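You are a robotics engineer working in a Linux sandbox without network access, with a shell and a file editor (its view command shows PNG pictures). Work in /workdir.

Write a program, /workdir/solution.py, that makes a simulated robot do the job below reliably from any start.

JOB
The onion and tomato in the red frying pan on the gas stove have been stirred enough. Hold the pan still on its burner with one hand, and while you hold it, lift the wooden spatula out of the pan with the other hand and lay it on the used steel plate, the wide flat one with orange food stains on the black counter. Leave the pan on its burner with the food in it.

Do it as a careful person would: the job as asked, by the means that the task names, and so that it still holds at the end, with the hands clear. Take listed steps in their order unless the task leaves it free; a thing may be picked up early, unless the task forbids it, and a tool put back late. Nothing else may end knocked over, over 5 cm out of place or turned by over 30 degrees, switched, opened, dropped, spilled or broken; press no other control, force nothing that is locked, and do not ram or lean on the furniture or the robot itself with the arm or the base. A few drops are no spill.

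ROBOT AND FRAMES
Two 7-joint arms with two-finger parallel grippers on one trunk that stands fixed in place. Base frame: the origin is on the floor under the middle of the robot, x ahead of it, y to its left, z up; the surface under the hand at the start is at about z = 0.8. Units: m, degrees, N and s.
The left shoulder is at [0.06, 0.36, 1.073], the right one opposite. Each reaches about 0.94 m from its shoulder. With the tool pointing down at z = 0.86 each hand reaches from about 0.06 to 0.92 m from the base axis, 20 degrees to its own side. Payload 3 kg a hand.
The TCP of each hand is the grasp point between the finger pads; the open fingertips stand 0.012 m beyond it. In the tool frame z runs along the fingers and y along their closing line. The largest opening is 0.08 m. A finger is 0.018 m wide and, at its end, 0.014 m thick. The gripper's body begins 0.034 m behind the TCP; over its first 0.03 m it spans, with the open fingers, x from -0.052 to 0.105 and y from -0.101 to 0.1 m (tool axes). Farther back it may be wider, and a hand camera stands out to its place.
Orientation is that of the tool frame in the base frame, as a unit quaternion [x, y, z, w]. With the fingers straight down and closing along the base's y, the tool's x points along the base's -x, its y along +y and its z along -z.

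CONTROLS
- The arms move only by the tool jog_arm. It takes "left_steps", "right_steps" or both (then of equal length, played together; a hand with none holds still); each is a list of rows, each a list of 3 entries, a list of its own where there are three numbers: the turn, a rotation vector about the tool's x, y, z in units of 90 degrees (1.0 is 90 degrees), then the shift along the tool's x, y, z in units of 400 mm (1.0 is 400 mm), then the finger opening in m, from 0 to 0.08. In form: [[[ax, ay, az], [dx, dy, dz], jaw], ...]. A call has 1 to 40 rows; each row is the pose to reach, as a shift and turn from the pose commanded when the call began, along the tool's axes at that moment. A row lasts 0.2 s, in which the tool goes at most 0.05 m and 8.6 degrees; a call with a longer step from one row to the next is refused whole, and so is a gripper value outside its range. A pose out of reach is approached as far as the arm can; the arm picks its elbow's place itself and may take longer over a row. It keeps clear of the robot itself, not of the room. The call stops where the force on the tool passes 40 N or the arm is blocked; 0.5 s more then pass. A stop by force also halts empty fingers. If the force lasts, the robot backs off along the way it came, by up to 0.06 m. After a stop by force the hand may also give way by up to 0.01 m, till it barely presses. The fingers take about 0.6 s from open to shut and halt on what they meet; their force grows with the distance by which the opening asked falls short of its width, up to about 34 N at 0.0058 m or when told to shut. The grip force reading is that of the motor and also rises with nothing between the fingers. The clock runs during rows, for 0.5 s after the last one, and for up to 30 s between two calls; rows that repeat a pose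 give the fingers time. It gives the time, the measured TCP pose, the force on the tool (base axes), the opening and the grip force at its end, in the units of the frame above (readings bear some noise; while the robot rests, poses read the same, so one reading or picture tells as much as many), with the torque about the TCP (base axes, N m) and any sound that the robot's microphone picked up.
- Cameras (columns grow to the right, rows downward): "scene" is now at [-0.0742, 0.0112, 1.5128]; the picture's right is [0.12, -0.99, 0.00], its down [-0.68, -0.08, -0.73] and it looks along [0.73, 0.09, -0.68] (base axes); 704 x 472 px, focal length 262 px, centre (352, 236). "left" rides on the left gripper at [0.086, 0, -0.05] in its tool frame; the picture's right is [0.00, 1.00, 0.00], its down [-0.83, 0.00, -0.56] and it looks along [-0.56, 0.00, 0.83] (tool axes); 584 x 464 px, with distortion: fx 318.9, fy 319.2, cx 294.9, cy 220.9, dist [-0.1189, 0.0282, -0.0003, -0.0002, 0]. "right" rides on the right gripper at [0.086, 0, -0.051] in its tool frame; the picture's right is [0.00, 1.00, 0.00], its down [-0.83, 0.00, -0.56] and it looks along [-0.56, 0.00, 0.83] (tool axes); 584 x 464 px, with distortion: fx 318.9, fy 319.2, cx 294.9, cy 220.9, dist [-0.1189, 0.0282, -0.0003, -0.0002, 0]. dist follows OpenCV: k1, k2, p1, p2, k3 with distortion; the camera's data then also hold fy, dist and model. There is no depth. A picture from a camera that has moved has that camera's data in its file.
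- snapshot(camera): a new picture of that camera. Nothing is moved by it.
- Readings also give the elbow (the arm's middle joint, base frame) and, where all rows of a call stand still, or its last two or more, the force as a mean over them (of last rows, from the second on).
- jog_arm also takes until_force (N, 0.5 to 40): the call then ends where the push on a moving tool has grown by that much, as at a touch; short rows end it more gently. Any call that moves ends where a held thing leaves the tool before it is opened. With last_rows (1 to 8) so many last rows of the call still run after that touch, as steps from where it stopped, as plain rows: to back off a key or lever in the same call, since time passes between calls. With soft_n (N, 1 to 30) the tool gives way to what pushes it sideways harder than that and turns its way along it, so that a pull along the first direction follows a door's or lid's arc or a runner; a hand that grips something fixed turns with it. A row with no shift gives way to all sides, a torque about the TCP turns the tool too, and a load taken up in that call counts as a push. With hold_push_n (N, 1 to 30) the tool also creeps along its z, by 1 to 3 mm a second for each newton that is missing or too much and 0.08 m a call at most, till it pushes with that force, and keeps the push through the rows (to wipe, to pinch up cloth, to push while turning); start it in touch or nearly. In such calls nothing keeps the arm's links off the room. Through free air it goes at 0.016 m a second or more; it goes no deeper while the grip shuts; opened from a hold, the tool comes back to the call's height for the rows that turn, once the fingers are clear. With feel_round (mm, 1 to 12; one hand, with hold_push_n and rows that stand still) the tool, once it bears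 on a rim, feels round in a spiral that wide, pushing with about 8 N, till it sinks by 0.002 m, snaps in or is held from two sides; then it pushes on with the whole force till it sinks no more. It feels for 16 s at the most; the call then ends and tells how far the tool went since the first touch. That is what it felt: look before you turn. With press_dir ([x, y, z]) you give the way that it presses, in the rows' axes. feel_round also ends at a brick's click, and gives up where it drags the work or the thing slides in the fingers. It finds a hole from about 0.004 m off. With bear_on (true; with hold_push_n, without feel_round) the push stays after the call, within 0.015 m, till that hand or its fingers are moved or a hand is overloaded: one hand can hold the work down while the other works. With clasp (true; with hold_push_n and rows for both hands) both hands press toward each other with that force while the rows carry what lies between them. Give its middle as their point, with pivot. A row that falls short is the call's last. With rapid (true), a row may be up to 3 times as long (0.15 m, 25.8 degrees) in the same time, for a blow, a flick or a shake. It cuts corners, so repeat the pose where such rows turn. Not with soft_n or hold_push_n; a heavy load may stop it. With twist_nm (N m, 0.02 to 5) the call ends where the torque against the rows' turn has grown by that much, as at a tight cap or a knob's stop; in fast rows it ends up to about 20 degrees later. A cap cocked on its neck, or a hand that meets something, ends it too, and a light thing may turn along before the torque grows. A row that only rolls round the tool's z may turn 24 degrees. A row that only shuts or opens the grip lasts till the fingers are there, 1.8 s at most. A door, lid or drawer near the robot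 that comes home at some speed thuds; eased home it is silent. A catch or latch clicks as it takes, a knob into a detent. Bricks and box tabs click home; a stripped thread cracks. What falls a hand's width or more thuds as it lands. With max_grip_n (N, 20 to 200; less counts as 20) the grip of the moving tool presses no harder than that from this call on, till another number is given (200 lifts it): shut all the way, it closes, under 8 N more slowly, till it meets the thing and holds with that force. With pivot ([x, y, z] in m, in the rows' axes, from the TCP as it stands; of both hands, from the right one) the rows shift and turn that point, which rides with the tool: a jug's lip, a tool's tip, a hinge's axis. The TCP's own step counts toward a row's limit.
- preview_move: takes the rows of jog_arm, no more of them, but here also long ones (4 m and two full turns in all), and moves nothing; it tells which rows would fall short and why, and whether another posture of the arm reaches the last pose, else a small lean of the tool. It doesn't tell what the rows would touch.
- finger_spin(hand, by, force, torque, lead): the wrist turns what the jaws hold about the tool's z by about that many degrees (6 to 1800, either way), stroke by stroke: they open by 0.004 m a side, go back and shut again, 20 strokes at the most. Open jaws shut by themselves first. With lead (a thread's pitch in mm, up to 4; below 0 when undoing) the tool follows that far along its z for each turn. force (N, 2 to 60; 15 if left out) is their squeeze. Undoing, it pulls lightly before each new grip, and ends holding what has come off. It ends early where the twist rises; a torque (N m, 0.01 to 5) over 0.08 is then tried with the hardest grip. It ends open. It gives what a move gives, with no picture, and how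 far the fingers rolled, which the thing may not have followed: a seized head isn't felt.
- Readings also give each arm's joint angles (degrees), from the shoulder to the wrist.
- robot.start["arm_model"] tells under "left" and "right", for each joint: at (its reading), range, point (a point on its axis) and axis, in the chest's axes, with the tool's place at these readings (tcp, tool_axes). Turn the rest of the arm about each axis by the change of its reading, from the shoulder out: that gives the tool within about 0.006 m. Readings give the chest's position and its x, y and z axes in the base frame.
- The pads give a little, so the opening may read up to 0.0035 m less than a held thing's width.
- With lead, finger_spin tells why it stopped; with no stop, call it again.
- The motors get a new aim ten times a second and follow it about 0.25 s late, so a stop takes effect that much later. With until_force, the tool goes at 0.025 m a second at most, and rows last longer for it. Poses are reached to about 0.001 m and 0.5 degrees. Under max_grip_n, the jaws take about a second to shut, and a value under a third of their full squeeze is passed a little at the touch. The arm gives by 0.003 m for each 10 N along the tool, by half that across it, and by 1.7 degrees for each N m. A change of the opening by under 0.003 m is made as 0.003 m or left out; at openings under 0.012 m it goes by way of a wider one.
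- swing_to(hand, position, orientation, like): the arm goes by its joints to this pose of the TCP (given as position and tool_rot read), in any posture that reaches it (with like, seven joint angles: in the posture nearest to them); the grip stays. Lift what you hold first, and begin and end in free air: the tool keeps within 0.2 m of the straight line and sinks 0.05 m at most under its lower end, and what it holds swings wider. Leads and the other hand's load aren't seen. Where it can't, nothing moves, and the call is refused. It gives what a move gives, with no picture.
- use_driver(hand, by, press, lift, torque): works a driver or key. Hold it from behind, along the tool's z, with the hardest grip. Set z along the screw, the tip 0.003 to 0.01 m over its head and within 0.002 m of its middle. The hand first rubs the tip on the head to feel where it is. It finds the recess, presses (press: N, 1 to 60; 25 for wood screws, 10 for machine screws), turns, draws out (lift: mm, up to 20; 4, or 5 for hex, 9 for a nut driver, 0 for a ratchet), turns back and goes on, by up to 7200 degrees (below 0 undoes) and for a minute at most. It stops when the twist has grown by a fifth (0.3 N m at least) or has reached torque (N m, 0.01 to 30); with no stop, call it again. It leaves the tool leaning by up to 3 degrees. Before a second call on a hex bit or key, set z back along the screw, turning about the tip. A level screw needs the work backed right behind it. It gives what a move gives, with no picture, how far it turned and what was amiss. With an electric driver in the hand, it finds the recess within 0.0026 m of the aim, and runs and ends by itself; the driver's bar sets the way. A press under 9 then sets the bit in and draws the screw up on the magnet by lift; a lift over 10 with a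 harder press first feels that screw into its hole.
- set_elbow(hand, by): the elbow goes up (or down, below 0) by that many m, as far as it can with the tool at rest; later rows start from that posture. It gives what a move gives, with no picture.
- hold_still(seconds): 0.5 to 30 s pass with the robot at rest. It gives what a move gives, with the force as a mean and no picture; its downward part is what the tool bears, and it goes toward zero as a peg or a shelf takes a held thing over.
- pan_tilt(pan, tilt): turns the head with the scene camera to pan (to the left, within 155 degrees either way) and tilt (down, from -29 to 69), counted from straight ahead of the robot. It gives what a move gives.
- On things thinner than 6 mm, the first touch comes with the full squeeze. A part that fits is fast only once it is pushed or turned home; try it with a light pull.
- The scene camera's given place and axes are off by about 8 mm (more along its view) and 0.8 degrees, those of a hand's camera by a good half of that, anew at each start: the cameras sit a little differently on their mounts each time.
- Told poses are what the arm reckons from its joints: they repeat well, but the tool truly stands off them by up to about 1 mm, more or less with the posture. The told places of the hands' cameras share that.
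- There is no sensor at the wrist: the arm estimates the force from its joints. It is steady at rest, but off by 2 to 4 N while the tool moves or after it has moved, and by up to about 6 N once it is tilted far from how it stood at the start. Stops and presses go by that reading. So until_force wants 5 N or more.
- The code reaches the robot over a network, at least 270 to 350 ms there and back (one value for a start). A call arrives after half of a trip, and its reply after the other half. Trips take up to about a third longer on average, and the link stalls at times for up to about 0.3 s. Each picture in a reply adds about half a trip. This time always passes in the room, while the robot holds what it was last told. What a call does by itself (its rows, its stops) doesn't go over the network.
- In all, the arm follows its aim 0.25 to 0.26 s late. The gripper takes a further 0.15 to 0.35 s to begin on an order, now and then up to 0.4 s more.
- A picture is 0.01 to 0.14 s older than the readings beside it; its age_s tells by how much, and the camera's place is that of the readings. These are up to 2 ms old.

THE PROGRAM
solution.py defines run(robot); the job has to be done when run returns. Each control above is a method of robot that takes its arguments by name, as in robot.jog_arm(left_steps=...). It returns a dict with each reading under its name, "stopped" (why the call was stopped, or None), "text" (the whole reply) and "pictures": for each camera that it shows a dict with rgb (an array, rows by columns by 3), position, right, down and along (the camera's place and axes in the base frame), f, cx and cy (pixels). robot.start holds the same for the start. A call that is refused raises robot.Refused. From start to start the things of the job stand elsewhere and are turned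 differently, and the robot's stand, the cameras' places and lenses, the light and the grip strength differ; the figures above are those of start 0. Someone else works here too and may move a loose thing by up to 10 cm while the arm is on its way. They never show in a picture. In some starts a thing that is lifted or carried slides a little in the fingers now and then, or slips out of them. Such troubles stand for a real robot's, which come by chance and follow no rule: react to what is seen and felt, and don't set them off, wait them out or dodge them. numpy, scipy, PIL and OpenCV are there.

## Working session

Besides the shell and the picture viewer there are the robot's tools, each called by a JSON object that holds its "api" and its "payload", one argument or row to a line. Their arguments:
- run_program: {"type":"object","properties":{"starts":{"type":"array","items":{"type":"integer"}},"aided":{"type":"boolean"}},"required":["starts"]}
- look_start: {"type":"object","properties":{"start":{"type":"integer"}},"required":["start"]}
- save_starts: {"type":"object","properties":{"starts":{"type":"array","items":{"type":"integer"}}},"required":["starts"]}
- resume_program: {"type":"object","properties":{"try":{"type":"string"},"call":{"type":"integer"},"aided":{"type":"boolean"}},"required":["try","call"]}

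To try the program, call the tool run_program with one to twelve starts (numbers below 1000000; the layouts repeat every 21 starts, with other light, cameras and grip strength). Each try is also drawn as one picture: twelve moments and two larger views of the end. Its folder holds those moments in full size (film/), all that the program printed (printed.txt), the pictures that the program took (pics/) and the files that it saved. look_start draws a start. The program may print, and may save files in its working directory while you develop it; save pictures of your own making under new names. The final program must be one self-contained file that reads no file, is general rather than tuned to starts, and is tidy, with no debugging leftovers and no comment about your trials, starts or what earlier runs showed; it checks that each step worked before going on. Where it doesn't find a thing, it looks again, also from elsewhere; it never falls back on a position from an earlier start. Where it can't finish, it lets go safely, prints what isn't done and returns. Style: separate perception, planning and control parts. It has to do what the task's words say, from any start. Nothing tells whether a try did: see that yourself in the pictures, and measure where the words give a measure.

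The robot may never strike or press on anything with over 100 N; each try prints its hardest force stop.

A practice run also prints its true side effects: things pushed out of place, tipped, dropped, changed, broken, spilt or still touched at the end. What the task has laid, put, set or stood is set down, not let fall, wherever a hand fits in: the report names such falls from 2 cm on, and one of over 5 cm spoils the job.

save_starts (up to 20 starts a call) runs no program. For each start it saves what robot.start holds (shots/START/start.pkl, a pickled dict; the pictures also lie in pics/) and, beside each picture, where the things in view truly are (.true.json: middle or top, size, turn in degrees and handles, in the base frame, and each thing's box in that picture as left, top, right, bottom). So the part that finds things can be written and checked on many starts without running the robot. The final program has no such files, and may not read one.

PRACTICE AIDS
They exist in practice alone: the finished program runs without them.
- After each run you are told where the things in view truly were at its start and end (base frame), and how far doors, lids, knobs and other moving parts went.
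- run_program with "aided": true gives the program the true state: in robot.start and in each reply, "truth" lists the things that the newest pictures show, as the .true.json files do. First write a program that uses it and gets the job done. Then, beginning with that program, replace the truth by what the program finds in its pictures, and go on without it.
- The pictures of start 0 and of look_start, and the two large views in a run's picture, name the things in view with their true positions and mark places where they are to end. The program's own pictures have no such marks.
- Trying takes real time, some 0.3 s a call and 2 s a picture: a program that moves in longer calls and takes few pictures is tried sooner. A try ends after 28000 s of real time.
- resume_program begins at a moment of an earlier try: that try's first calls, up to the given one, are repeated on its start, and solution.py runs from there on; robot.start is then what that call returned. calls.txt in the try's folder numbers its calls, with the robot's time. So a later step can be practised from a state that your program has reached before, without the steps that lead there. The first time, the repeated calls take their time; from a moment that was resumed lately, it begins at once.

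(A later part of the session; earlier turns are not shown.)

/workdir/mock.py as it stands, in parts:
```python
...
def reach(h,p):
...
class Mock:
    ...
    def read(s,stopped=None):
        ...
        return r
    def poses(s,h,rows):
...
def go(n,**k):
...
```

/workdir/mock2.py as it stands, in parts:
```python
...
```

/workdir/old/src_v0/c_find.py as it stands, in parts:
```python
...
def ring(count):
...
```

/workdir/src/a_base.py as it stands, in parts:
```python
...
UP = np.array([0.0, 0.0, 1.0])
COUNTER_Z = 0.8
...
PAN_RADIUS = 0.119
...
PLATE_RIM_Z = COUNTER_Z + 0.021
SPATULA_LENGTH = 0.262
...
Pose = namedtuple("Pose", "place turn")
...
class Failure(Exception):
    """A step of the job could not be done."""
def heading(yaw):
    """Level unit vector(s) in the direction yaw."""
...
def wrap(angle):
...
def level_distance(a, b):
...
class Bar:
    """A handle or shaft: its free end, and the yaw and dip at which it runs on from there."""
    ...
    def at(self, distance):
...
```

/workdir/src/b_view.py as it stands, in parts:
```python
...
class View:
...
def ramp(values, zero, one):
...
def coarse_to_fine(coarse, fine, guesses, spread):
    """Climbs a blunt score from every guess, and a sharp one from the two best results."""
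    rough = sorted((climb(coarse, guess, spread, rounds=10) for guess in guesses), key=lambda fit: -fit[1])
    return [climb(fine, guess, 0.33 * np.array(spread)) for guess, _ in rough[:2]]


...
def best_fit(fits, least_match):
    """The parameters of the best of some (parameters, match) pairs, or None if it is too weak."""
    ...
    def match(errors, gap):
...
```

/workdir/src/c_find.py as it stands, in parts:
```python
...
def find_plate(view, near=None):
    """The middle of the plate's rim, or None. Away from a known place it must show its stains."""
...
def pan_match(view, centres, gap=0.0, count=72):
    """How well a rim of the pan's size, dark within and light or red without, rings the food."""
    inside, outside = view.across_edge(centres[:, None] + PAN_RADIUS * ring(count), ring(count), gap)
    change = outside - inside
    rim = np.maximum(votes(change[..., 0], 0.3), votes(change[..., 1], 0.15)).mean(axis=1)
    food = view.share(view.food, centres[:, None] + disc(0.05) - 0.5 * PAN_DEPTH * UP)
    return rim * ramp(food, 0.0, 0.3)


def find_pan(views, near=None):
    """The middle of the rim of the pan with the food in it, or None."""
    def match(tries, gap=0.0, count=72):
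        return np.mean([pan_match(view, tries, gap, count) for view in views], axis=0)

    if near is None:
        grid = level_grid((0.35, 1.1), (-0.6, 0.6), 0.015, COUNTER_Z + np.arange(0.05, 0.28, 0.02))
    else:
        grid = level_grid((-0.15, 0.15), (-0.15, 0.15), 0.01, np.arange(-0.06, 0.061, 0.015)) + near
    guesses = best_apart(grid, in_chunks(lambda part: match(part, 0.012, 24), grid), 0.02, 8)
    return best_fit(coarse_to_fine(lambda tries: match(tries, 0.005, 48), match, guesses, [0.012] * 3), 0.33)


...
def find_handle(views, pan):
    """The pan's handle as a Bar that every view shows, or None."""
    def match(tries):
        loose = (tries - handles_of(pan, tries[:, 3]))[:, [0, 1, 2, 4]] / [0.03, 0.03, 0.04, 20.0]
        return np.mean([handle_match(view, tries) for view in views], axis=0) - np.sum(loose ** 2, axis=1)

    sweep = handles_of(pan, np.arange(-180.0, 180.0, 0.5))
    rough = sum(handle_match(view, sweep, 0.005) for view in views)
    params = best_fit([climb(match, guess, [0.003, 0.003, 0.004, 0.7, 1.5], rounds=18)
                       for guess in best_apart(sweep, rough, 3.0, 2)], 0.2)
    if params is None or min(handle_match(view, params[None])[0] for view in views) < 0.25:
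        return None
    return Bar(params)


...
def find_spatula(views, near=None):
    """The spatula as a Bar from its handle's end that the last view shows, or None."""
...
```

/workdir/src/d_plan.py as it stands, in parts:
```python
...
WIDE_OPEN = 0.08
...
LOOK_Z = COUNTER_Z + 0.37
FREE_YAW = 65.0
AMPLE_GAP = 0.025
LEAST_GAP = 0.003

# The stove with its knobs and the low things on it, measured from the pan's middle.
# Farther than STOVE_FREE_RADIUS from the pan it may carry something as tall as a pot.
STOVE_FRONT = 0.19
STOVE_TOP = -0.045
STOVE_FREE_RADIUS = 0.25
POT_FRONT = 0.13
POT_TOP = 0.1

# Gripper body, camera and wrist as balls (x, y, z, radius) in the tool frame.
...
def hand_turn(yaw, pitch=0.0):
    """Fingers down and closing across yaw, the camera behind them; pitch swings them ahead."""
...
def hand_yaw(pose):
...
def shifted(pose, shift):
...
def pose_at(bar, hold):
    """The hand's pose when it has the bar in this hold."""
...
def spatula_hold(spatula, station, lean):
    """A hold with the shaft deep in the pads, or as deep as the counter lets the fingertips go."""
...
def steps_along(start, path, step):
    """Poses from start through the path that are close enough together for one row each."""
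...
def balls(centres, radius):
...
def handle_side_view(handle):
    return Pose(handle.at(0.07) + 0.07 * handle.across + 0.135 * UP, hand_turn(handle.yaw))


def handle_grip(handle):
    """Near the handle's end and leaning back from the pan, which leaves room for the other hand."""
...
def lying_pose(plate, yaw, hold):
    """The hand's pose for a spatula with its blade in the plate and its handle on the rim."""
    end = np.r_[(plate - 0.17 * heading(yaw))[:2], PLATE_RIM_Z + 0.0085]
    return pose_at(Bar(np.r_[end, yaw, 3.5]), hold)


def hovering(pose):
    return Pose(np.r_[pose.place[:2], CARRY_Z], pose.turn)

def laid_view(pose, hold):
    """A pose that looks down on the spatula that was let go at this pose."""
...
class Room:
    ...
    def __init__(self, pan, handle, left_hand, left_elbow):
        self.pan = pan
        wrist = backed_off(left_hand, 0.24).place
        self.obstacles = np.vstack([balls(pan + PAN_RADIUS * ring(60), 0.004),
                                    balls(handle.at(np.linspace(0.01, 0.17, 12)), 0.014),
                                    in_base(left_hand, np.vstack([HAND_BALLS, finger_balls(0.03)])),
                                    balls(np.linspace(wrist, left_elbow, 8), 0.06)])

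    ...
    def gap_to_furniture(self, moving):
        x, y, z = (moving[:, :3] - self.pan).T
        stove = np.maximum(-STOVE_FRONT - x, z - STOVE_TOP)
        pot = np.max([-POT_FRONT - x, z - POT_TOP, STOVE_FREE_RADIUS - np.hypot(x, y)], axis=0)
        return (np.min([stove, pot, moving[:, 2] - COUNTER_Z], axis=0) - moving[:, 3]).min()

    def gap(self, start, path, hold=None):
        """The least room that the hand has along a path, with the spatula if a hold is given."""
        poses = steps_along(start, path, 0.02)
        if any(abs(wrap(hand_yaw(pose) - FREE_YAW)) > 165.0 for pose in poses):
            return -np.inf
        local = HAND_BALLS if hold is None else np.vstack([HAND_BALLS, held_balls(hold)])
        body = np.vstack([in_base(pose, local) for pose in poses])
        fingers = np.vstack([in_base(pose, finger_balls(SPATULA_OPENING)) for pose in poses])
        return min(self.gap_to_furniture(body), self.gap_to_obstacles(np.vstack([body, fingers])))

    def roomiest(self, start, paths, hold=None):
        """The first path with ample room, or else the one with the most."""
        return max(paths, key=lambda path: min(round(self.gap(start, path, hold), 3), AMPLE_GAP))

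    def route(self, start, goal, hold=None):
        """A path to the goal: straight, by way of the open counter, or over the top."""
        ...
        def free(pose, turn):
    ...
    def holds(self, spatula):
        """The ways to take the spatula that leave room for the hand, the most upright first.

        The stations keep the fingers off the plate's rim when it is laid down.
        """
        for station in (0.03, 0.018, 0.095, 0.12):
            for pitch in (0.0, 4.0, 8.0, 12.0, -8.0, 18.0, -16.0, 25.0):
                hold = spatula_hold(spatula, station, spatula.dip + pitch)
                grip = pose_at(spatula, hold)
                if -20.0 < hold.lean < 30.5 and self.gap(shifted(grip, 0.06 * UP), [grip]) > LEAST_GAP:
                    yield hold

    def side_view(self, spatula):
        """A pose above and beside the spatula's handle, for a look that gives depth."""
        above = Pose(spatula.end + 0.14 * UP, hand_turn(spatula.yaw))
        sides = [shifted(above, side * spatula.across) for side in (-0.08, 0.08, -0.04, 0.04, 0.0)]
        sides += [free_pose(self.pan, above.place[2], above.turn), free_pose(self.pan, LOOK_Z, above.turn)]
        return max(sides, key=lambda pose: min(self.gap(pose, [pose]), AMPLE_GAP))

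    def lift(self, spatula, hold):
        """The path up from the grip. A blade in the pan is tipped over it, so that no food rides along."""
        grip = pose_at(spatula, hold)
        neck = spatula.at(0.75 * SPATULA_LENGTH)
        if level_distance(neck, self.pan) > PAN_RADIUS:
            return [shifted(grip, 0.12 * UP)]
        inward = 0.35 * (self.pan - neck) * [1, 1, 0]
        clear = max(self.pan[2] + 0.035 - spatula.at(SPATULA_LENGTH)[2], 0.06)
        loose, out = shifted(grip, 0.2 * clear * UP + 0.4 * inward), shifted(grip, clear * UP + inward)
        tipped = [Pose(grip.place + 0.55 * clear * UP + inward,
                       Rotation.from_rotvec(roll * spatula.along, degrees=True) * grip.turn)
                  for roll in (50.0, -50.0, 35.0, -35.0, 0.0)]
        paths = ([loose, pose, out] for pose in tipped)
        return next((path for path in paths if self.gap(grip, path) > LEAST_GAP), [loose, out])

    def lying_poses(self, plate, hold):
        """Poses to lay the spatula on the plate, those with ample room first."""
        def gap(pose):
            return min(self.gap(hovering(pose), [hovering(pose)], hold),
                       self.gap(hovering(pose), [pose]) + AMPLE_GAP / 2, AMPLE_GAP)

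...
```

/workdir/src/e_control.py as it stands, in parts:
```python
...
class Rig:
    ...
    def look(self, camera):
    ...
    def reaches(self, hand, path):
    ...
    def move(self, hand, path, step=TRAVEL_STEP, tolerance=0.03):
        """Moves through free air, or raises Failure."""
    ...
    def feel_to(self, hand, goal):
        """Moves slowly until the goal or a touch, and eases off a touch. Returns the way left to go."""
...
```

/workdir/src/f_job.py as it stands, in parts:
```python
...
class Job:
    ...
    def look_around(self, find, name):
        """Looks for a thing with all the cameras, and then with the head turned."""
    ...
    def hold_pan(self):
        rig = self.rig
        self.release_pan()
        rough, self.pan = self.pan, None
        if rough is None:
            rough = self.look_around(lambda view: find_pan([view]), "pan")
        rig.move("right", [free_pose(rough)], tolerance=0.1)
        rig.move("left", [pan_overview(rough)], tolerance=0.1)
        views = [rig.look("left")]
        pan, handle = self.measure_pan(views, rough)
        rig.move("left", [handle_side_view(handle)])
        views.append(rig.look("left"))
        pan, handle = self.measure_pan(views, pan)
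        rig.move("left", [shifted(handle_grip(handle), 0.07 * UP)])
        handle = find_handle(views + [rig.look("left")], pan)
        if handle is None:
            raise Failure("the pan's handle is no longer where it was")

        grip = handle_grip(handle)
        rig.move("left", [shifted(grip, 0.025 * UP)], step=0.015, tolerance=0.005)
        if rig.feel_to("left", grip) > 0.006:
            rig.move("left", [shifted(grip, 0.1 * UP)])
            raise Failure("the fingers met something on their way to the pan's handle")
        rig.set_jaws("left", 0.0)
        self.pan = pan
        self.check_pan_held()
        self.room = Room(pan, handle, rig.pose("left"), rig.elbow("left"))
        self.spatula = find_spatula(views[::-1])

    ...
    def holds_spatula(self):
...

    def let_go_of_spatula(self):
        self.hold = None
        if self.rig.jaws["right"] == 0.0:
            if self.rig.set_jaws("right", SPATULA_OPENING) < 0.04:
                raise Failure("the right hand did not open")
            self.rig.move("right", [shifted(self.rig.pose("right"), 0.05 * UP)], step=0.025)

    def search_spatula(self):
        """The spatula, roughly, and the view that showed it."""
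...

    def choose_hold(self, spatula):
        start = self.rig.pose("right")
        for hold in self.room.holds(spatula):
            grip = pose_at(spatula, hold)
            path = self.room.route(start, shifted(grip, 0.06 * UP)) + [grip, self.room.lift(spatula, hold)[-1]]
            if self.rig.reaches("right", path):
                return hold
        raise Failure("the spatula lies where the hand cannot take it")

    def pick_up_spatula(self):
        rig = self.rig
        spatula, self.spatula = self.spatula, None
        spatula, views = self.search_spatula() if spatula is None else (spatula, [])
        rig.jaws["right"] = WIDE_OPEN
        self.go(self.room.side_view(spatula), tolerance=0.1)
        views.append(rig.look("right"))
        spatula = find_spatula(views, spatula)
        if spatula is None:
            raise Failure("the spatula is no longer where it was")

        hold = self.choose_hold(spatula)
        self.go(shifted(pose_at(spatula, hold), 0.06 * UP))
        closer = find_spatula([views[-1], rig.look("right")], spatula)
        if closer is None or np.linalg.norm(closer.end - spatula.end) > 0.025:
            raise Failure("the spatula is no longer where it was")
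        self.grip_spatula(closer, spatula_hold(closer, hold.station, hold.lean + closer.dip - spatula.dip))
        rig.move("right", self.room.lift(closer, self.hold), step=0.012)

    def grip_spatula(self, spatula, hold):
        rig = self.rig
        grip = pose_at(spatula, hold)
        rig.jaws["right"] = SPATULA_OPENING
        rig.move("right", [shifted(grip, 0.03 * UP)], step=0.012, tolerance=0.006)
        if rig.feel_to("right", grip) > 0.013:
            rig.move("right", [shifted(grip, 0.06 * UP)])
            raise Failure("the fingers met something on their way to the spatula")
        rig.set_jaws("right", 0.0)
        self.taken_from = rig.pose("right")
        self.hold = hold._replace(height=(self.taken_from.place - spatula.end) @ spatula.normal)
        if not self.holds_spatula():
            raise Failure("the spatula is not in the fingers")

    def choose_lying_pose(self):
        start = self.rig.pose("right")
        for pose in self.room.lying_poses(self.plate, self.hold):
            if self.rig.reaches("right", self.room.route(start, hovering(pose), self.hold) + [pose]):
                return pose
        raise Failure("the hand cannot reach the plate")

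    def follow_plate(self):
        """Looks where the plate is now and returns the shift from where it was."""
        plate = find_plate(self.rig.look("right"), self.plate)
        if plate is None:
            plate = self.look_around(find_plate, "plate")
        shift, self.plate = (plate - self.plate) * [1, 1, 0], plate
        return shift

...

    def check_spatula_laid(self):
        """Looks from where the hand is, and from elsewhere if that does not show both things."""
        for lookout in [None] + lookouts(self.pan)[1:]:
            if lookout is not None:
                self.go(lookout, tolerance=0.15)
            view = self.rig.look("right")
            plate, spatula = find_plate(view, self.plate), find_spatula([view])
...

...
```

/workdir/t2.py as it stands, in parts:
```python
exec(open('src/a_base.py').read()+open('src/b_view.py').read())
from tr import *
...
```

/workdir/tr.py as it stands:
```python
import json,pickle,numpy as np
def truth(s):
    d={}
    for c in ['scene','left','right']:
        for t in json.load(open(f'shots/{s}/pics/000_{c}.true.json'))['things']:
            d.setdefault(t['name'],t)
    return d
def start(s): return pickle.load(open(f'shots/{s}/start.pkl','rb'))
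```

```bash
cd /workdir; python - <<'E'
def sub(f,*pairs):
    s=open(f).read()
    for a,b in pairs:
        assert s.count(a)==1,(f,a,s.count(a)); s=s.replace(a,b)
    open(f,'w').write(s)
sub('src/b_view.py',('''a sharp one from the two best results''','a sharp one from the best results'),
('''0.33 * np.array(spread)) for guess, _ in rough[:2]]''','''0.6 * np.array(spread)) for guess, _ in rough[:4]]'''))
sub('src/c_find.py',('''    return best_fit(coarse_to_fine(lambda tries: match(tries, 0.005, 48), match, guesses, [0.012] * 3), 0.33)
''','''    fits = coarse_to_fine(lambda tries: match(tries, 0.005, 48), match, guesses, [0.013] * 3)
    return best_fit(fits, 0.35 if near is None else 0.25)
'''),("rim * ramp(food, 0.0, 0.3)","rim * ramp(food, 0.0, 0.25)"),
("for view in views) < 0.25:","for view in views) < 0.22:"))
sub('src/d_plan.py',('''# The stove with its knobs and the low things on it, measured from the pan's middle.
# Farther than STOVE_FREE_RADIUS from the pan it may carry something as tall as a pot.
STOVE_FRONT = 0.19
STOVE_TOP = -0.045
STOVE_FREE_RADIUS = 0.25
POT_FRONT = 0.13
POT_TOP = 0.1
''','''# Room to leave for the stove, measured from the middle of the pan's rim: its body with the
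# low things on it, the burner's knob, and whatever stands on the next burner to the side.
STOVE_FRONT = 0.165
STOVE_TOP = -0.045
KNOB_BALL = np.array([-0.168, -0.01, -0.125, 0.024])
NEXT_BURNER_SIDE = 0.255
NEXT_BURNER_FRONT = 0.185
NEXT_BURNER_TOP = 0.1
'''),
('''        pot = np.max([-POT_FRONT - x, z - POT_TOP, STOVE_FREE_RADIUS - np.hypot(x, y)], axis=0)
        return (np.min([stove, pot, moving[:, 2] - COUNTER_Z], axis=0) - moving[:, 3]).min()
''','''        beside = np.max([-NEXT_BURNER_FRONT - x, z - NEXT_BURNER_TOP, NEXT_BURNER_SIDE - np.abs(y)], axis=0)
        return (np.min([stove, beside, moving[:, 2] - COUNTER_Z], axis=0) - moving[:, 3]).min()
'''),
('''np.vstack([balls(pan + PAN_RADIUS * ring(60), 0.004),
''','''np.vstack([balls(pan + PAN_RADIUS * ring(60), 0.003), KNOB_BALL + np.r_[pan, 0.0],
'''),
('''    return Pose(handle.at(0.07) + 0.07 * handle.across + 0.135 * UP, hand_turn(handle.yaw))
''','''    return Pose(handle.at(0.055) + 0.07 * handle.across + 0.14 * UP, hand_turn(handle.yaw))


def handle_close_view(handle):
    return Pose(handle.at(0.035) + 0.085 * UP, hand_turn(handle.yaw))
'''),
('''        neck = spatula.at(0.75 * SPATULA_LENGTH)
''','''        neck, tip = spatula.at(SPATULA_LENGTH * np.array([0.75, 1.0]))
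'''),
('''        clear = max(self.pan[2] + 0.035 - spatula.at(SPATULA_LENGTH)[2], 0.06)
        loose, out = shifted(grip, 0.2 * clear * UP + 0.4 * inward), shifted(grip, clear * UP + inward)
        tipped = [Pose(grip.place + 0.55 * clear * UP + inward,
''','''        ahead = np.clip(0.7 * PAN_RADIUS - level_distance(tip, self.pan), 0.0, 0.012) * heading(spatula.yaw)
        clear = max(self.pan[2] + 0.035 - tip[2], 0.06)
        loose, out = shifted(grip, 0.35 * clear * UP + ahead), shifted(grip, clear * UP + inward)
        tipped = [Pose(grip.place + 0.6 * clear * UP + inward,
'''))
sub('src/f_job.py',('''        rig.move("left", [shifted(handle_grip(handle), 0.07 * UP)])
''','''        rig.move("left", [handle_close_view(handle)])
'''),
('''        rig.move("left", [shifted(grip, 0.025 * UP)], step=0.015, tolerance=0.005)
''','''        rig.move("left", [shifted(grip, 0.06 * UP), shifted(grip, 0.025 * UP)], step=0.015, tolerance=0.005)
'''))
s=open('src/f_job.py').read()
a=s.index('    def pick_up_spatula('); b=s.index('    def grip_spatula(')
s=s[:a]+'''    def measure_spatula(self, views, near):
        """Adds a look from where the hand is to the views, and fits the spatula to them all."""
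        views.append(self.rig.look("right"))
        spatula = find_spatula(views, near)
        if spatula is None:
            raise Failure("the spatula is no longer where it was")
        return spatula

    def pick_up_spatula(self):
        spatula, self.spatula = self.spatula, None
        spatula, views = self.search_spatula() if spatula is None else (spatula, [])
        self.rig.jaws["right"] = WIDE_OPEN
        self.go(self.room.side_view(spatula), tolerance=0.1)
        spatula = self.measure_spatula(views, spatula)
        for _ in range(self.TRIES):
            hold = self.choose_hold(spatula)
            self.go(shifted(pose_at(spatula, hold), 0.06 * UP))
            before, spatula = spatula, self.measure_spatula(views, spatula)
            if np.linalg.norm(spatula.end - before.end) < 0.018:
                break
        else:
            raise Failure("the views of the spatula do not agree")
        self.grip_spatula(spatula, spatula_hold(spatula, hold.station, hold.lean + spatula.dip - before.dip))
        self.rig.move("right", self.room.lift(spatula, self.hold), step=0.012)

'''+s[b:]
a=s.index('    def follow_plate('); b=s.index('    def check_spatula_laid(')
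s=s[:a]+'''    def approach_plate(self):
        """Brings the spatula to just above the plate, following it if it was moved; returns where to lay it."""
        rig = self.rig
        for _ in range(self.TRIES):
            expected, pose = self.plate, self.choose_lying_pose()
            self.go(hovering(pose), step=0.03)
            seen = find_plate(rig.look("right"), expected)
            self.plate = self.look_around(find_plate, "plate") if seen is None else seen
            if level_distance(self.plate, expected) > 0.035:
                continue
            pose = shifted(pose, (self.plate - expected) * [1, 1, 0])
            rig.move("right", [shifted(pose, 0.03 * UP)], step=0.02, tolerance=0.01)
            seen = find_plate(rig.look("right"), self.plate)
            if seen is None or level_distance(seen, self.plate) < 0.015:
                return pose
            self.plate = seen
            rig.move("right", [hovering(pose)], step=0.02)
        raise Failure("the plate does not stay in one place")

    def lay_spatula(self):
        rig = self.rig
        pose = self.approach_plate()
        if rig.feel_to("right", pose) > 0.015:
            rig.move("right", [hovering(pose)], step=0.02)
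            raise Failure("the hand met something above the plate")
        if not self.holds_spatula():
            raise Failure("the spatula slipped out of the fingers")
        above = laid_view(pose, self.hold)
        self.let_go_of_spatula()
        rig.move("right", self.room.roomiest(rig.pose("right"), [[above], [hovering(pose)]]))

'''+s[b:]
open('src/f_job.py','w').write(s)
E
python mock.py | tail -21 | cut -c1-150; python mock2.py | cut -c1-230 | head -30; python t4.py 2>&1 | grep -v "^   [HP]" | head -60
```

```text
0 t 54 calls 22 prev 2 cpu 0.1 short 0 gap 0.03 plate [-0.331 -0.227] [('grip', [0.03, 0.0]), ('lay', 60)] []
1 t 54 calls 22 prev 2 cpu 0.2 short 0 gap 0.03 plate [-0.432 -0.028] [('grip', [0.03, 0.0]), ('lay', 60)] []
2 t 54 calls 22 prev 2 cpu 0.2 short 0 gap 0.03 plate [-0.438 -0.292] [('grip', [0.03, 0.0]), ('lay', 60)] []
3 t 54 calls 22 prev 2 cpu 0.1 short 0 gap 0.03 plate [-0.369 -0.122] [('grip', [0.03, 0.0]), ('lay', 60)] []
4 t 55 calls 22 prev 2 cpu 0.2 short 0 gap 0.03 plate [-0.458 -0.008] [('grip', [0.03, 0.0]), ('lay', 60)] []
5 t 56 calls 22 prev 2 cpu 0.1 short 0 gap 0.03 plate [-0.384  0.109] [('grip', [0.03, 0.0]), ('lay', 60)] []
6 t 54 calls 22 prev 2 cpu 0.1 short 0 gap 0.03 plate [-0.456 -0.061] [('grip', [0.03, 0.0]), ('lay', 60)] []
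7 t 54 calls 22 prev 2 cpu 0.1 short 0 gap 0.03 plate [-0.446 -0.063] [('grip', [0.03, 0.0]), ('lay', 60)] []
8 t 54 calls 22 prev 2 cpu 0.1 short 0 gap 0.03 plate [-0.349 -0.208] [('grip', [0.03, 0.0]), ('lay', 60)] []
9 t 55 calls 22 prev 2 cpu 0.1 short 0 gap 0.027 plate [-0.438  0.071] [('grip', [0.03, 0.0]), ('lay', 60)] []
10 t 56 calls 22 prev 2 cpu 0.1 short 0 gap 0.03 plate [-0.428  0.088] [('grip', [0.03, 0.0]), ('lay', 60)] []
11 t 54 calls 22 prev 2 cpu 0.1 short 0 gap 0.03 plate [-0.352 -0.289] [('grip', [0.03, 0.0]), ('lay', 60)] []
12 t 54 calls 22 prev 2 cpu 0.1 short 0 gap 0.03 plate [-0.366 -0.284] [('grip', [0.03, 0.0]), ('lay', 60)] []
13 t 57 calls 22 prev 2 cpu 0.2 short 0 gap 0.03 plate [-0.409  0.097] [('grip', [0.03, 0.0]), ('lay', 60)] []
14 t 54 calls 22 prev 2 cpu 0.1 short 0 gap 0.03 plate [-0.437 -0.147] [('grip', [0.03, 0.0]), ('lay', 60)] []
15 t 55 calls 22 prev 2 cpu 0.2 short 0 gap 0.03 plate [-0.409  0.046] [('grip', [0.03, 0.0]), ('lay', 60)] []
16 t 55 calls 22 prev 2 cpu 0.2 short 0 gap 0.03 plate [-0.468  0.04 ] [('grip', [0.03, 0.0]), ('lay', 60)] []
17 t 55 calls 22 prev 2 cpu 0.2 short 0 gap 0.03 plate [-0.38   0.028] [('grip', [0.03, 0.0]), ('lay', 60)] []
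18 t 54 calls 22 prev 2 cpu 0.1 short 0 gap 0.03 plate [-0.335 -0.075] [('grip', [0.03, 0.0]), ('lay', 60)] []
19 t 54 calls 22 prev 2 cpu 0.2 short 0 gap 0.03 plate [-0.469 -0.234] [('grip', [0.03, 0.0]), ('lay', 60)] []
20 t 54 calls 22 prev 2 cpu 0.2 short 0 gap 0.03 plate [-0.426 -0.269] [('grip', [0.03, 0.0]), ('lay', 60)] []
back in pan
4 t 75 calls 31 prev 4 cpu 0.3 short 0.011 gap 0.023 plate [-0.458 -0.008] [('grip', [0.03, 0.0]), ('grip', [0.03, 4.0]), ('lay', 60)] ['la on the plate: the held thing left the tool']
4 t 76 calls 31 prev 5 cpu 0.4 short 0.041 gap 0.018 plate [-0.458 -0.008] [('grip', [0.03, 0.0]), ('grip', [0.03, 8.0]), ('lay', 60)] ['la on the plate: the held thing left the tool']
4 t 99 calls 29 prev 67 cpu 2.0 short 0.055 gap 0.03 plate [-0.458 -0.008] [('grip', [0.03, 0.0])] ['la on the plate: the held thing left the tool', 'he spatula lies where the hand cannot take it', ' spatula lies where the hand ca
4 t 87 calls 29 prev 37 cpu 0.9 short 0.091 gap 0.03 plate [-0.458 -0.008] [('grip', [0.03, 0.0])] ['la on the plate: the held thing left the tool', 'he spatula lies where the hand cannot take it', ' spatula lies where the hand ca
4 t 77 calls 31 prev 5 cpu 0.3 short 0 gap 0.004 plate [-0.458 -0.008] [('grip', [0.03, 0.0]), ('grip', [0.03, 8.0]), ('lay', 60)] ['la on the plate: the held thing left the tool']
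7 t 74 calls 31 prev 3 cpu 0.2 short 0 gap 0.027 plate [-0.446 -0.063] [('grip', [0.03, 0.0]), ('grip', [0.03, 0.0]), ('lay', 60)] ['la on the plate: the held thing left the tool']
7 t 74 calls 31 prev 3 cpu 0.2 short 0 gap 0.02 plate [-0.446 -0.063] [('grip', [0.03, 0.0]), ('grip', [0.03, 0.0]), ('lay', 60)] ['la on the plate: the held thing left the tool']
7 t 91 calls 28 prev 58 cpu 2.2 short 0 gap 0.013 plate [-0.446 -0.063] [('grip', [0.03, 0.0]), ('grip', [0.095, 8.0]), ('lay', 35)] ['la on the plate: the held thing left the tool', 'on the plate: the hand cannot reach the plate'
7 t 75 calls 31 prev 3 cpu 0.2 short 0.004 gap 0.008 plate [-0.446 -0.063] [('grip', [0.03, 0.0]), ('grip', [0.03, 0.0]), ('lay', 60)] ['la on the plate: the held thing left the tool']
7 t 75 calls 31 prev 3 cpu 0.2 short 0 gap 0.012 plate [-0.446 -0.063] [('grip', [0.03, 0.0]), ('grip', [0.03, 0.0]), ('lay', 60)] ['la on the plate: the held thing left the tool']
counter
[-0.284, -0.088, 0.804, 76, 0] 4 t 76 calls 31 prev 3 cpu 0.2 short 0 gap 0.011 plate [-0.458 -0.008] [('grip', [0.03, 0.0]), ('grip', [0.03, 0.0]), ('lay', 60)] ['la on the plate: the held thing left the tool']
[-0.23, -0.1, 0.804, 95, 0] 4 t 75 calls 29 prev 1 cpu 0.3 short 0 gap 0.03 plate [-0.458 -0.008] [('grip', [0.03, 0.0])] ['la on the plate: the held thing left the tool', 'he spatula lies where the hand cannot take it', ' spatula
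[-0.35, -0.1, 0.804, 60, 0] 4 t 73 calls 31 prev 3 cpu 0.2 short 0 gap 0.03 plate [-0.458 -0.008] [('grip', [0.03, 0.0]), ('grip', [0.03, 0.0]), ('lay', 60)] ['la on the plate: the held thing left the tool']
[-0.45, -0.2, 0.804, 39, 0] 4 t 73 calls 31 prev 3 cpu 0.2 short 0 gap 0.03 plate [-0.458 -0.008] [('grip', [0.03, 0.0]), ('grip', [0.03, 0.0]), ('lay', 60)] ['la on the plate: the held thing left the tool']
[-0.22, 0.05, 0.804, -120, 0] 4 t 110 calls 29 prev 1 cpu 0.1 short 0 gap -inf plate [-0.458 -0.008] [('grip', [0.03, 0.0])] ['la on the plate: the held thing left the tool', 'he spatula lies where the hand cannot take it', ' spat
[-0.25, 0.05, 0.804, 200, 0] 4 t 81 calls 31 prev 3 cpu 0.2 short 0 gap -0.001 plate [-0.458 -0.008] [('grip', [0.03, 0.0]), ('grip', [0.095, -16.0]), ('lay', 60)] ['la on the plate: the held thing left the tool']
[-0.4, 0.1, 0.804, -60, 0] 4 t 78 calls 31 prev 3 cpu 0.2 short 0 gap -0.055 plate [-0.458 -0.008] [('grip', [0.03, 0.0]), ('grip', [0.03, 25.0]), ('lay', 60)] ['la on the plate: the held thing left the tool']
[-0.3, -0.15, 0.804, 39, -25] 4 t 76 calls 31 prev 3 cpu 0.2 short 0 gap 0.027 plate [-0.458 -0.008] [('grip', [0.03, 0.0]), ('grip', [0.03, 8.0]), ('lay', 60)] ['la on the plate: the held thing left the tool']
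[-0.2, -0.15, 0.925, 30, 0] 4 t 91 calls 28 prev 56 cpu 1.6 short 0 gap 0.011 plate [-0.458 -0.008] [('grip', [0.03, 0.0]), ('grip', [0.03, 0.0]), ('lay', 30)] ['la on the plate: the held thing left the tool', 'on the plate: the h
[-0.284, -0.088, 0.804, 76, 0] 7 t 75 calls 31 prev 3 cpu 0.2 short 0 gap 0.011 plate [-0.446 -0.063] [('grip', [0.03, 0.0]), ('grip', [0.03, 0.0]), ('lay', 60)] ['la on the plate: the held thing left the tool']
[-0.23, -0.1, 0.804, 95, 0] 7 t 75 calls 29 prev 1 cpu 0.3 short 0 gap 0.03 plate [-0.446 -0.063] [('grip', [0.03, 0.0])] ['la on the plate: the held thing left the tool', 'he spatula lies where the hand cannot take it', ' spatula
[-0.35, -0.1, 0.804, 60, 0] 7 t 72 calls 31 prev 3 cpu 0.2 short 0 gap 0.03 plate [-0.446 -0.063] [('grip', [0.03, 0.0]), ('grip', [0.03, 0.0]), ('lay', 60)] ['la on the plate: the held thing left the tool']
[-0.45, -0.2, 0.804, 39, 0] 7 t 72 calls 31 prev 3 cpu 0.2 short 0 gap 0.03 plate [-0.446 -0.063] [('grip', [0.03, 0.0]), ('grip', [0.03, 0.0]), ('lay', 60)] ['la on the plate: the held thing left the tool']
[-0.22, 0.05, 0.804, -120, 0] 7 t 110 calls 29 prev 1 cpu 0.1 short 0 gap -inf plate [-0.446 -0.063] [('grip', [0.03, 0.0])] ['la on the plate: the held thing left the tool', 'he spatula lies where the hand cannot take it', ' spat
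[-0.25, 0.05, 0.804, 200, 0] 7 t 80 calls 31 prev 3 cpu 0.2 short 0 gap -0.001 plate [-0.446 -0.063] [('grip', [0.03, 0.0]), ('grip', [0.095, -16.0]), ('lay', 60)] ['la on the plate: the held thing left the tool']
[-0.4, 0.1, 0.804, -60, 0] 7 t 77 calls 31 prev 3 cpu 0.2 short 0 gap -0.043 plate [-0.446 -0.063] [('grip', [0.03, 0.0]), ('grip', [0.03, 25.0]), ('lay', 60)] ['la on the plate: the held thing left the tool']
[-0.3, -0.15, 0.804, 39, -25] 7 t 75 calls 31 prev 3 cpu 0.2 short 0 gap 0.027 plate [-0.446 -0.063] [('grip', [0.03, 0.0]), ('grip', [0.03, 8.0]), ('lay', 60)] ['la on the plate: the held thing left the tool']
[-0.2, -0.15, 0.925, 30, 0] 7 t 75 calls 31 prev 3 cpu 0.2 short 0 gap 0.011 plate [-0.446 -0.063] [('grip', [0.03, 0.0]), ('grip', [0.03, 0.0]), ('lay', 60)] ['la on the plate: the held thing left the tool']
006_start2
   L1 pan [ 0.7  1.2 -2. ] handle (array([-2. ,  1. , -3.6]), array([-24.9,   5.7]), [np.float32(0.73)]) 0.2 0.1
   L1 L2 pan [ 1.1  1.3 -2.4] handle (array([-1.2,  0.3, -1.4]), array([-24.5,   5.8]), [np.float32(0.7), np.float32(0.58)]) 0.5 0.1
   L1 L2 L3 pan [ 1.1  1.3 -2.4] handle (array([-1.2,  0.3, -1.6]), array([-24.8,   6.4]), [np.float32(0.7), np.float32(0.58), np.float32(0.49)]) 0.5 0.2
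   L1 L2 L4 pan [ 1.1  1.3 -2.4] handle (array([-1.2,  0.5, -0.9]), array([-24.7,   6.4]), [np.float32(0.7), np.float32(0.57), np.float32(0.25)]) 0.5 0.2
   L1 spat (array([  2.7,  -8.1, -16.7]), array([ 0.631, -0.049,  1.018, 41.797, 13.071]), [np.float32(0.75)]) 0.3
   L2 L1 spat (array([ 1.3,  1.7, -2.6]), array([ 0.627, -0.037,  1.034, 37.974, 18.487]), [np.float32(0.42), np.float32(0.73)]) 0.7
   R1 spat (array([-5.6, -3.2,  1.9]), array([ 0.626, -0.045,  1.041, 39.856, 17.896]), [np.float32(0.69)]) 0.3
   R1 R3 spat (array([ 0.9, -0.2, -5.1]), array([ 0.627, -0.04 ,  1.031, 38.678, 15.161]), [np.float32(0.59), np.float32(0.49)]) 0.7
   E1 spat None 0.0
   E1 (array([ 2.1, -0.9,  2.6]), array([0.68], dtype=float32))
Traceback (most recent call last):
  File "/workdir/t4.py", line 22, in <module>
    h=find_hold(v,pose,Hold(0.03,0.0,17)); print('  ',tag,np.round(h,4),spatula_match(v,held_bar_params(pose,h)).round(2),'true',np.round([d@tb.along,d@tb.normal,np.degrees(np.arctan2(a[2],-a[0]))],4))
      ^^^^^^^^^
NameError: name 'find_hold' is not defined
```

```bash
cd /workdir; cat > ed.py <<'E'
def sub(f,*pairs):
    s=open(f).read()
    for a,b in pairs:
        assert s.count(a)==1,(f,a,s.count(a)); s=s.replace(a,b)
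    open(f,'w').write(s)
E
python - <<'E'
from ed import sub
sub('src/d_plan.py',
('''    """The hand's pose for a spatula with its blade in the plate and its handle on the rim."""
    end = np.r_[(plate - 0.17 * heading(yaw))[:2], PLATE_RIM_Z + 0.0085]
    return pose_at(Bar(np.r_[end, yaw, 3.5]), hold)
''','''    """The hand's pose for a spatula with its blade in the plate and its handle on the rim.

    The hand leans no further than its camera allows; the blade then lands first and swivels.
    """
    end = np.r_[(plate - 0.17 * heading(yaw))[:2], PLATE_RIM_Z + 0.0085]
    return pose_at(Bar(np.r_[end, yaw, 3.5]), hold._replace(lean=min(hold.lean, 28.0)))
'''),
('''        """The first path with ample room, or else the one with the most."""
        return max(paths, key=lambda path: min(round(self.gap(start, path, hold), 3), AMPLE_GAP))
''','''        """The first path with ample room, or else with about the most; Failure if none is free."""
        gaps = [self.gap(start, path, hold) for path in paths]
        if max(gaps) < min(0.0, self.gap(start, [start], hold)) - 0.005:
            raise Failure("there is no free way for the right hand")
        return next(path for path, gap in zip(paths, gaps) if gap >= min(max(gaps) - 0.004, AMPLE_GAP))
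'''),
("(0.0, 4.0, 8.0, 12.0, -8.0, 18.0, -16.0, 25.0)","(0.0, 4.0, 8.0, 12.0, -8.0, 18.0, -16.0, 24.0, 30.0)"),
("-20.0 < hold.lean < 30.5","-20.0 < hold.lean < 48.0"),
('''        poses = steps_along(start, path, 0.02)
''','''        poses = [start] + steps_along(start, path, 0.02)
'''),
('''        if any(abs(wrap(hand_yaw(pose) - FREE_YAW)) > 165.0 for pose in poses):
            return -np.inf
''','''        if any(abs(wrap(hand_yaw(pose) - FREE_YAW)) > WRIST_RANGE for pose in poses[1:]):
            return -1.0
'''),
("FREE_YAW = 65.0\n","FREE_YAW = 65.0\nWRIST_RANGE = 160.0\n"),
("self.gap(start, [start], hold)) - 0.005:","self.gap(start, [], hold)) - 0.005:"),
("key=lambda pose: min(self.gap(pose, [pose]), AMPLE_GAP))","key=lambda pose: min(self.gap(pose, []), AMPLE_GAP))"),
("min(self.gap(hovering(pose), [hovering(pose)], hold),","min(self.gap(hovering(pose), [], hold),"),
)
sub('src/f_job.py',
('''            path = self.room.route(start, shifted(grip, 0.06 * UP)) + [grip, self.room.lift(spatula, hold)[-1]]
            if self.rig.reaches("right", path):
''','''            if self.can_go(shifted(grip, 0.06 * UP), [grip, self.room.lift(spatula, hold)[-1]]):
'''),
('''    def choose_hold(self, spatula):
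        start = self.rig.pose("right")
''','''    def choose_hold(self, spatula):
'''),
('''        start = self.rig.pose("right")
        for pose in self.room.lying_poses(self.plate, self.hold):
            if self.rig.reaches("right", self.room.route(start, hovering(pose), self.hold) + [pose]):
''','''        for pose in self.room.lying_poses(self.plate, self.hold):
            if self.can_go(hovering(pose), [pose]):
'''),
('''    def let_go_of_spatula(self):
''','''    def can_go(self, goal, onward):
        """Whether there is a free way to the goal, and it and the poses after it are in reach."""
        try:
            return self.rig.reaches("right", self.room.route(self.rig.pose("right"), goal, self.hold) + onward)
        except Failure:
            return False

    def let_go_of_spatula(self):
'''))
E
python mock.py | tail -21 | cut -c1-150|awk '{print $3,$11,$13,$NF}' | sort | uniq -c; python mock2.py | cut -c1-230 | head -31; grep -ah -o "right hand would fall short[^\"]\{0,400\}" -r runs/*/log.pkl runs/*/printed.txt | strings | cut -c1-330 | sort -u | head
```

```text
     13 54 0 0.03 []
      1 55 0 0.027 []
      4 55 0 0.03 []
      2 56 0 0.03 []
      1 57 0 0.03 []
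back in pan
4 t 75 calls 31 prev 4 cpu 0.3 short 0.011 gap 0.023 plate [-0.458 -0.008] [('grip', [0.03, 0.0]), ('grip', [0.03, 4.0]), ('lay', 60)] ['la on the plate: the held thing left the tool']
4 t 76 calls 31 prev 5 cpu 0.3 short 0.041 gap 0.018 plate [-0.458 -0.008] [('grip', [0.03, 0.0]), ('grip', [0.03, 8.0]), ('lay', 60)] ['la on the plate: the held thing left the tool']
4 t 105 calls 29 prev 79 cpu 2.5 short 0.055 gap 0.03 plate [-0.458 -0.008] [('grip', [0.03, 0.0])] ['la on the plate: the held thing left the tool', 'he spatula lies where the hand cannot take it', ' spatula lies where the hand c
4 t 87 calls 29 prev 37 cpu 1.2 short 0.091 gap 0.03 plate [-0.458 -0.008] [('grip', [0.03, 0.0])] ['la on the plate: the held thing left the tool', 'he spatula lies where the hand cannot take it', ' spatula lies where the hand ca
4 t 77 calls 31 prev 5 cpu 0.4 short 0 gap 0.004 plate [-0.458 -0.008] [('grip', [0.03, 0.0]), ('grip', [0.03, 8.0]), ('lay', 60)] ['la on the plate: the held thing left the tool']
7 t 74 calls 31 prev 3 cpu 0.3 short 0 gap 0.027 plate [-0.446 -0.063] [('grip', [0.03, 0.0]), ('grip', [0.03, 0.0]), ('lay', 60)] ['la on the plate: the held thing left the tool']
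7 t 74 calls 31 prev 3 cpu 0.2 short 0 gap 0.02 plate [-0.446 -0.063] [('grip', [0.03, 0.0]), ('grip', [0.03, 0.0]), ('lay', 60)] ['la on the plate: the held thing left the tool']
7 t 91 calls 28 prev 58 cpu 2.7 short 0 gap 0.013 plate [-0.446 -0.063] [('grip', [0.03, 0.0]), ('grip', [0.095, 8.0]), ('lay', 35)] ['la on the plate: the held thing left the tool', 'on the plate: the hand cannot reach the plate'
7 t 75 calls 31 prev 3 cpu 0.3 short 0.004 gap 0.008 plate [-0.446 -0.063] [('grip', [0.03, 0.0]), ('grip', [0.03, 0.0]), ('lay', 60)] ['la on the plate: the held thing left the tool']
7 t 75 calls 31 prev 3 cpu 0.3 short 0 gap 0.012 plate [-0.446 -0.063] [('grip', [0.03, 0.0]), ('grip', [0.03, 0.0]), ('lay', 60)] ['la on the plate: the held thing left the tool']
counter
[-0.284, -0.088, 0.804, 76, 0] 4 t 76 calls 31 prev 3 cpu 0.3 short 0 gap 0.011 plate [-0.458 -0.008] [('grip', [0.03, 0.0]), ('grip', [0.03, 0.0]), ('lay', 60)] ['la on the plate: the held thing left the tool']
[-0.23, -0.1, 0.804, 95, 0] 4 t 75 calls 29 prev 1 cpu 0.4 short 0 gap 0.03 plate [-0.458 -0.008] [('grip', [0.03, 0.0])] ['la on the plate: the held thing left the tool', 'he spatula lies where the hand cannot take it', ' spatula
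[-0.35, -0.1, 0.804, 60, 0] 4 t 73 calls 31 prev 3 cpu 0.2 short 0 gap 0.03 plate [-0.458 -0.008] [('grip', [0.03, 0.0]), ('grip', [0.03, 0.0]), ('lay', 60)] ['la on the plate: the held thing left the tool']
[-0.45, -0.2, 0.804, 39, 0] 4 t 73 calls 31 prev 3 cpu 0.2 short 0 gap 0.03 plate [-0.458 -0.008] [('grip', [0.03, 0.0]), ('grip', [0.03, 0.0]), ('lay', 60)] ['la on the plate: the held thing left the tool']
[-0.22, 0.05, 0.804, -120, 0] 4 t 51 calls 23 prev 1 cpu 0.2 short 0 gap 0.03 plate [-0.458 -0.008] [('grip', [0.03, 0.0])] ['la on the plate: the held thing left the tool', 'late: there is no free way for the right hand', 'ay (th
[-0.25, 0.05, 0.804, 200, 0] 4 t 80 calls 31 prev 3 cpu 0.3 short 0 gap -0.001 plate [-0.458 -0.008] [('grip', [0.03, 0.0]), ('grip', [0.095, -16.0]), ('lay', 60)] ['la on the plate: the held thing left the tool']
[-0.4, 0.1, 0.804, -60, 0] 4 t 77 calls 31 prev 3 cpu 0.3 short 0 gap -0.009 plate [-0.458 -0.008] [('grip', [0.03, 0.0]), ('grip', [0.095, -16.0]), ('lay', 60)] ['la on the plate: the held thing left the tool']
[-0.3, -0.15, 0.804, 39, -25] 4 t 73 calls 31 prev 3 cpu 0.3 short 0 gap 0.021 plate [-0.458 -0.008] [('grip', [0.03, 0.0]), ('grip', [0.03, 8.0]), ('lay', 60)] ['la on the plate: the held thing left the tool']
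[-0.2, -0.15, 0.925, 30, 0] 4 t 91 calls 28 prev 56 cpu 2.4 short 0 gap 0.011 plate [-0.458 -0.008] [('grip', [0.03, 0.0]), ('grip', [0.03, 0.0]), ('lay', 30)] ['la on the plate: the held thing left the tool', 'on the plate: the h
[-0.284, -0.088, 0.804, 76, 0] 7 t 75 calls 31 prev 3 cpu 0.3 short 0 gap 0.011 plate [-0.446 -0.063] [('grip', [0.03, 0.0]), ('grip', [0.03, 0.0]), ('lay', 60)] ['la on the plate: the held thing left the tool']
[-0.23, -0.1, 0.804, 95, 0] 7 t 75 calls 29 prev 1 cpu 0.4 short 0 gap 0.03 plate [-0.446 -0.063] [('grip', [0.03, 0.0])] ['la on the plate: the held thing left the tool', 'he spatula lies where the hand cannot take it', ' spatula
[-0.35, -0.1, 0.804, 60, 0] 7 t 72 calls 31 prev 3 cpu 0.3 short 0 gap 0.03 plate [-0.446 -0.063] [('grip', [0.03, 0.0]), ('grip', [0.03, 0.0]), ('lay', 60)] ['la on the plate: the held thing left the tool']
[-0.45, -0.2, 0.804, 39, 0] 7 t 72 calls 31 prev 3 cpu 0.2 short 0 gap 0.03 plate [-0.446 -0.063] [('grip', [0.03, 0.0]), ('grip', [0.03, 0.0]), ('lay', 60)] ['la on the plate: the held thing left the tool']
[-0.22, 0.05, 0.804, -120, 0] 7 t 50 calls 23 prev 1 cpu 0.2 short 0 gap 0.03 plate [-0.446 -0.063] [('grip', [0.03, 0.0])] ['la on the plate: the held thing left the tool', 'late: there is no free way for the right hand', 'ay (th
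[-0.25, 0.05, 0.804, 200, 0] 7 t 79 calls 31 prev 3 cpu 0.3 short 0 gap -0.001 plate [-0.446 -0.063] [('grip', [0.03, 0.0]), ('grip', [0.095, -16.0]), ('lay', 60)] ['la on the plate: the held thing left the tool']
[-0.4, 0.1, 0.804, -60, 0] 7 t 77 calls 31 prev 3 cpu 0.3 short 0 gap -0.042 plate [-0.446 -0.063] [('grip', [0.03, 0.0]), ('grip', [0.018, 24.0]), ('lay', 60)] ['la on the plate: the held thing left the tool']
[-0.3, -0.15, 0.804, 39, -25] 7 t 72 calls 31 prev 3 cpu 0.2 short 0 gap 0.021 plate [-0.446 -0.063] [('grip', [0.03, 0.0]), ('grip', [0.03, 8.0]), ('lay', 60)] ['la on the plate: the held thing left the tool']
[-0.2, -0.15, 0.925, 30, 0] 7 t 75 calls 31 prev 3 cpu 0.3 short 0 gap 0.011 plate [-0.446 -0.063] [('grip', [0.03, 0.0]), ('grip', [0.03, 0.0]), ('lay', 60)] ['la on the plate: the held thing left the tool']
plate movesbash: strings: command not found
```

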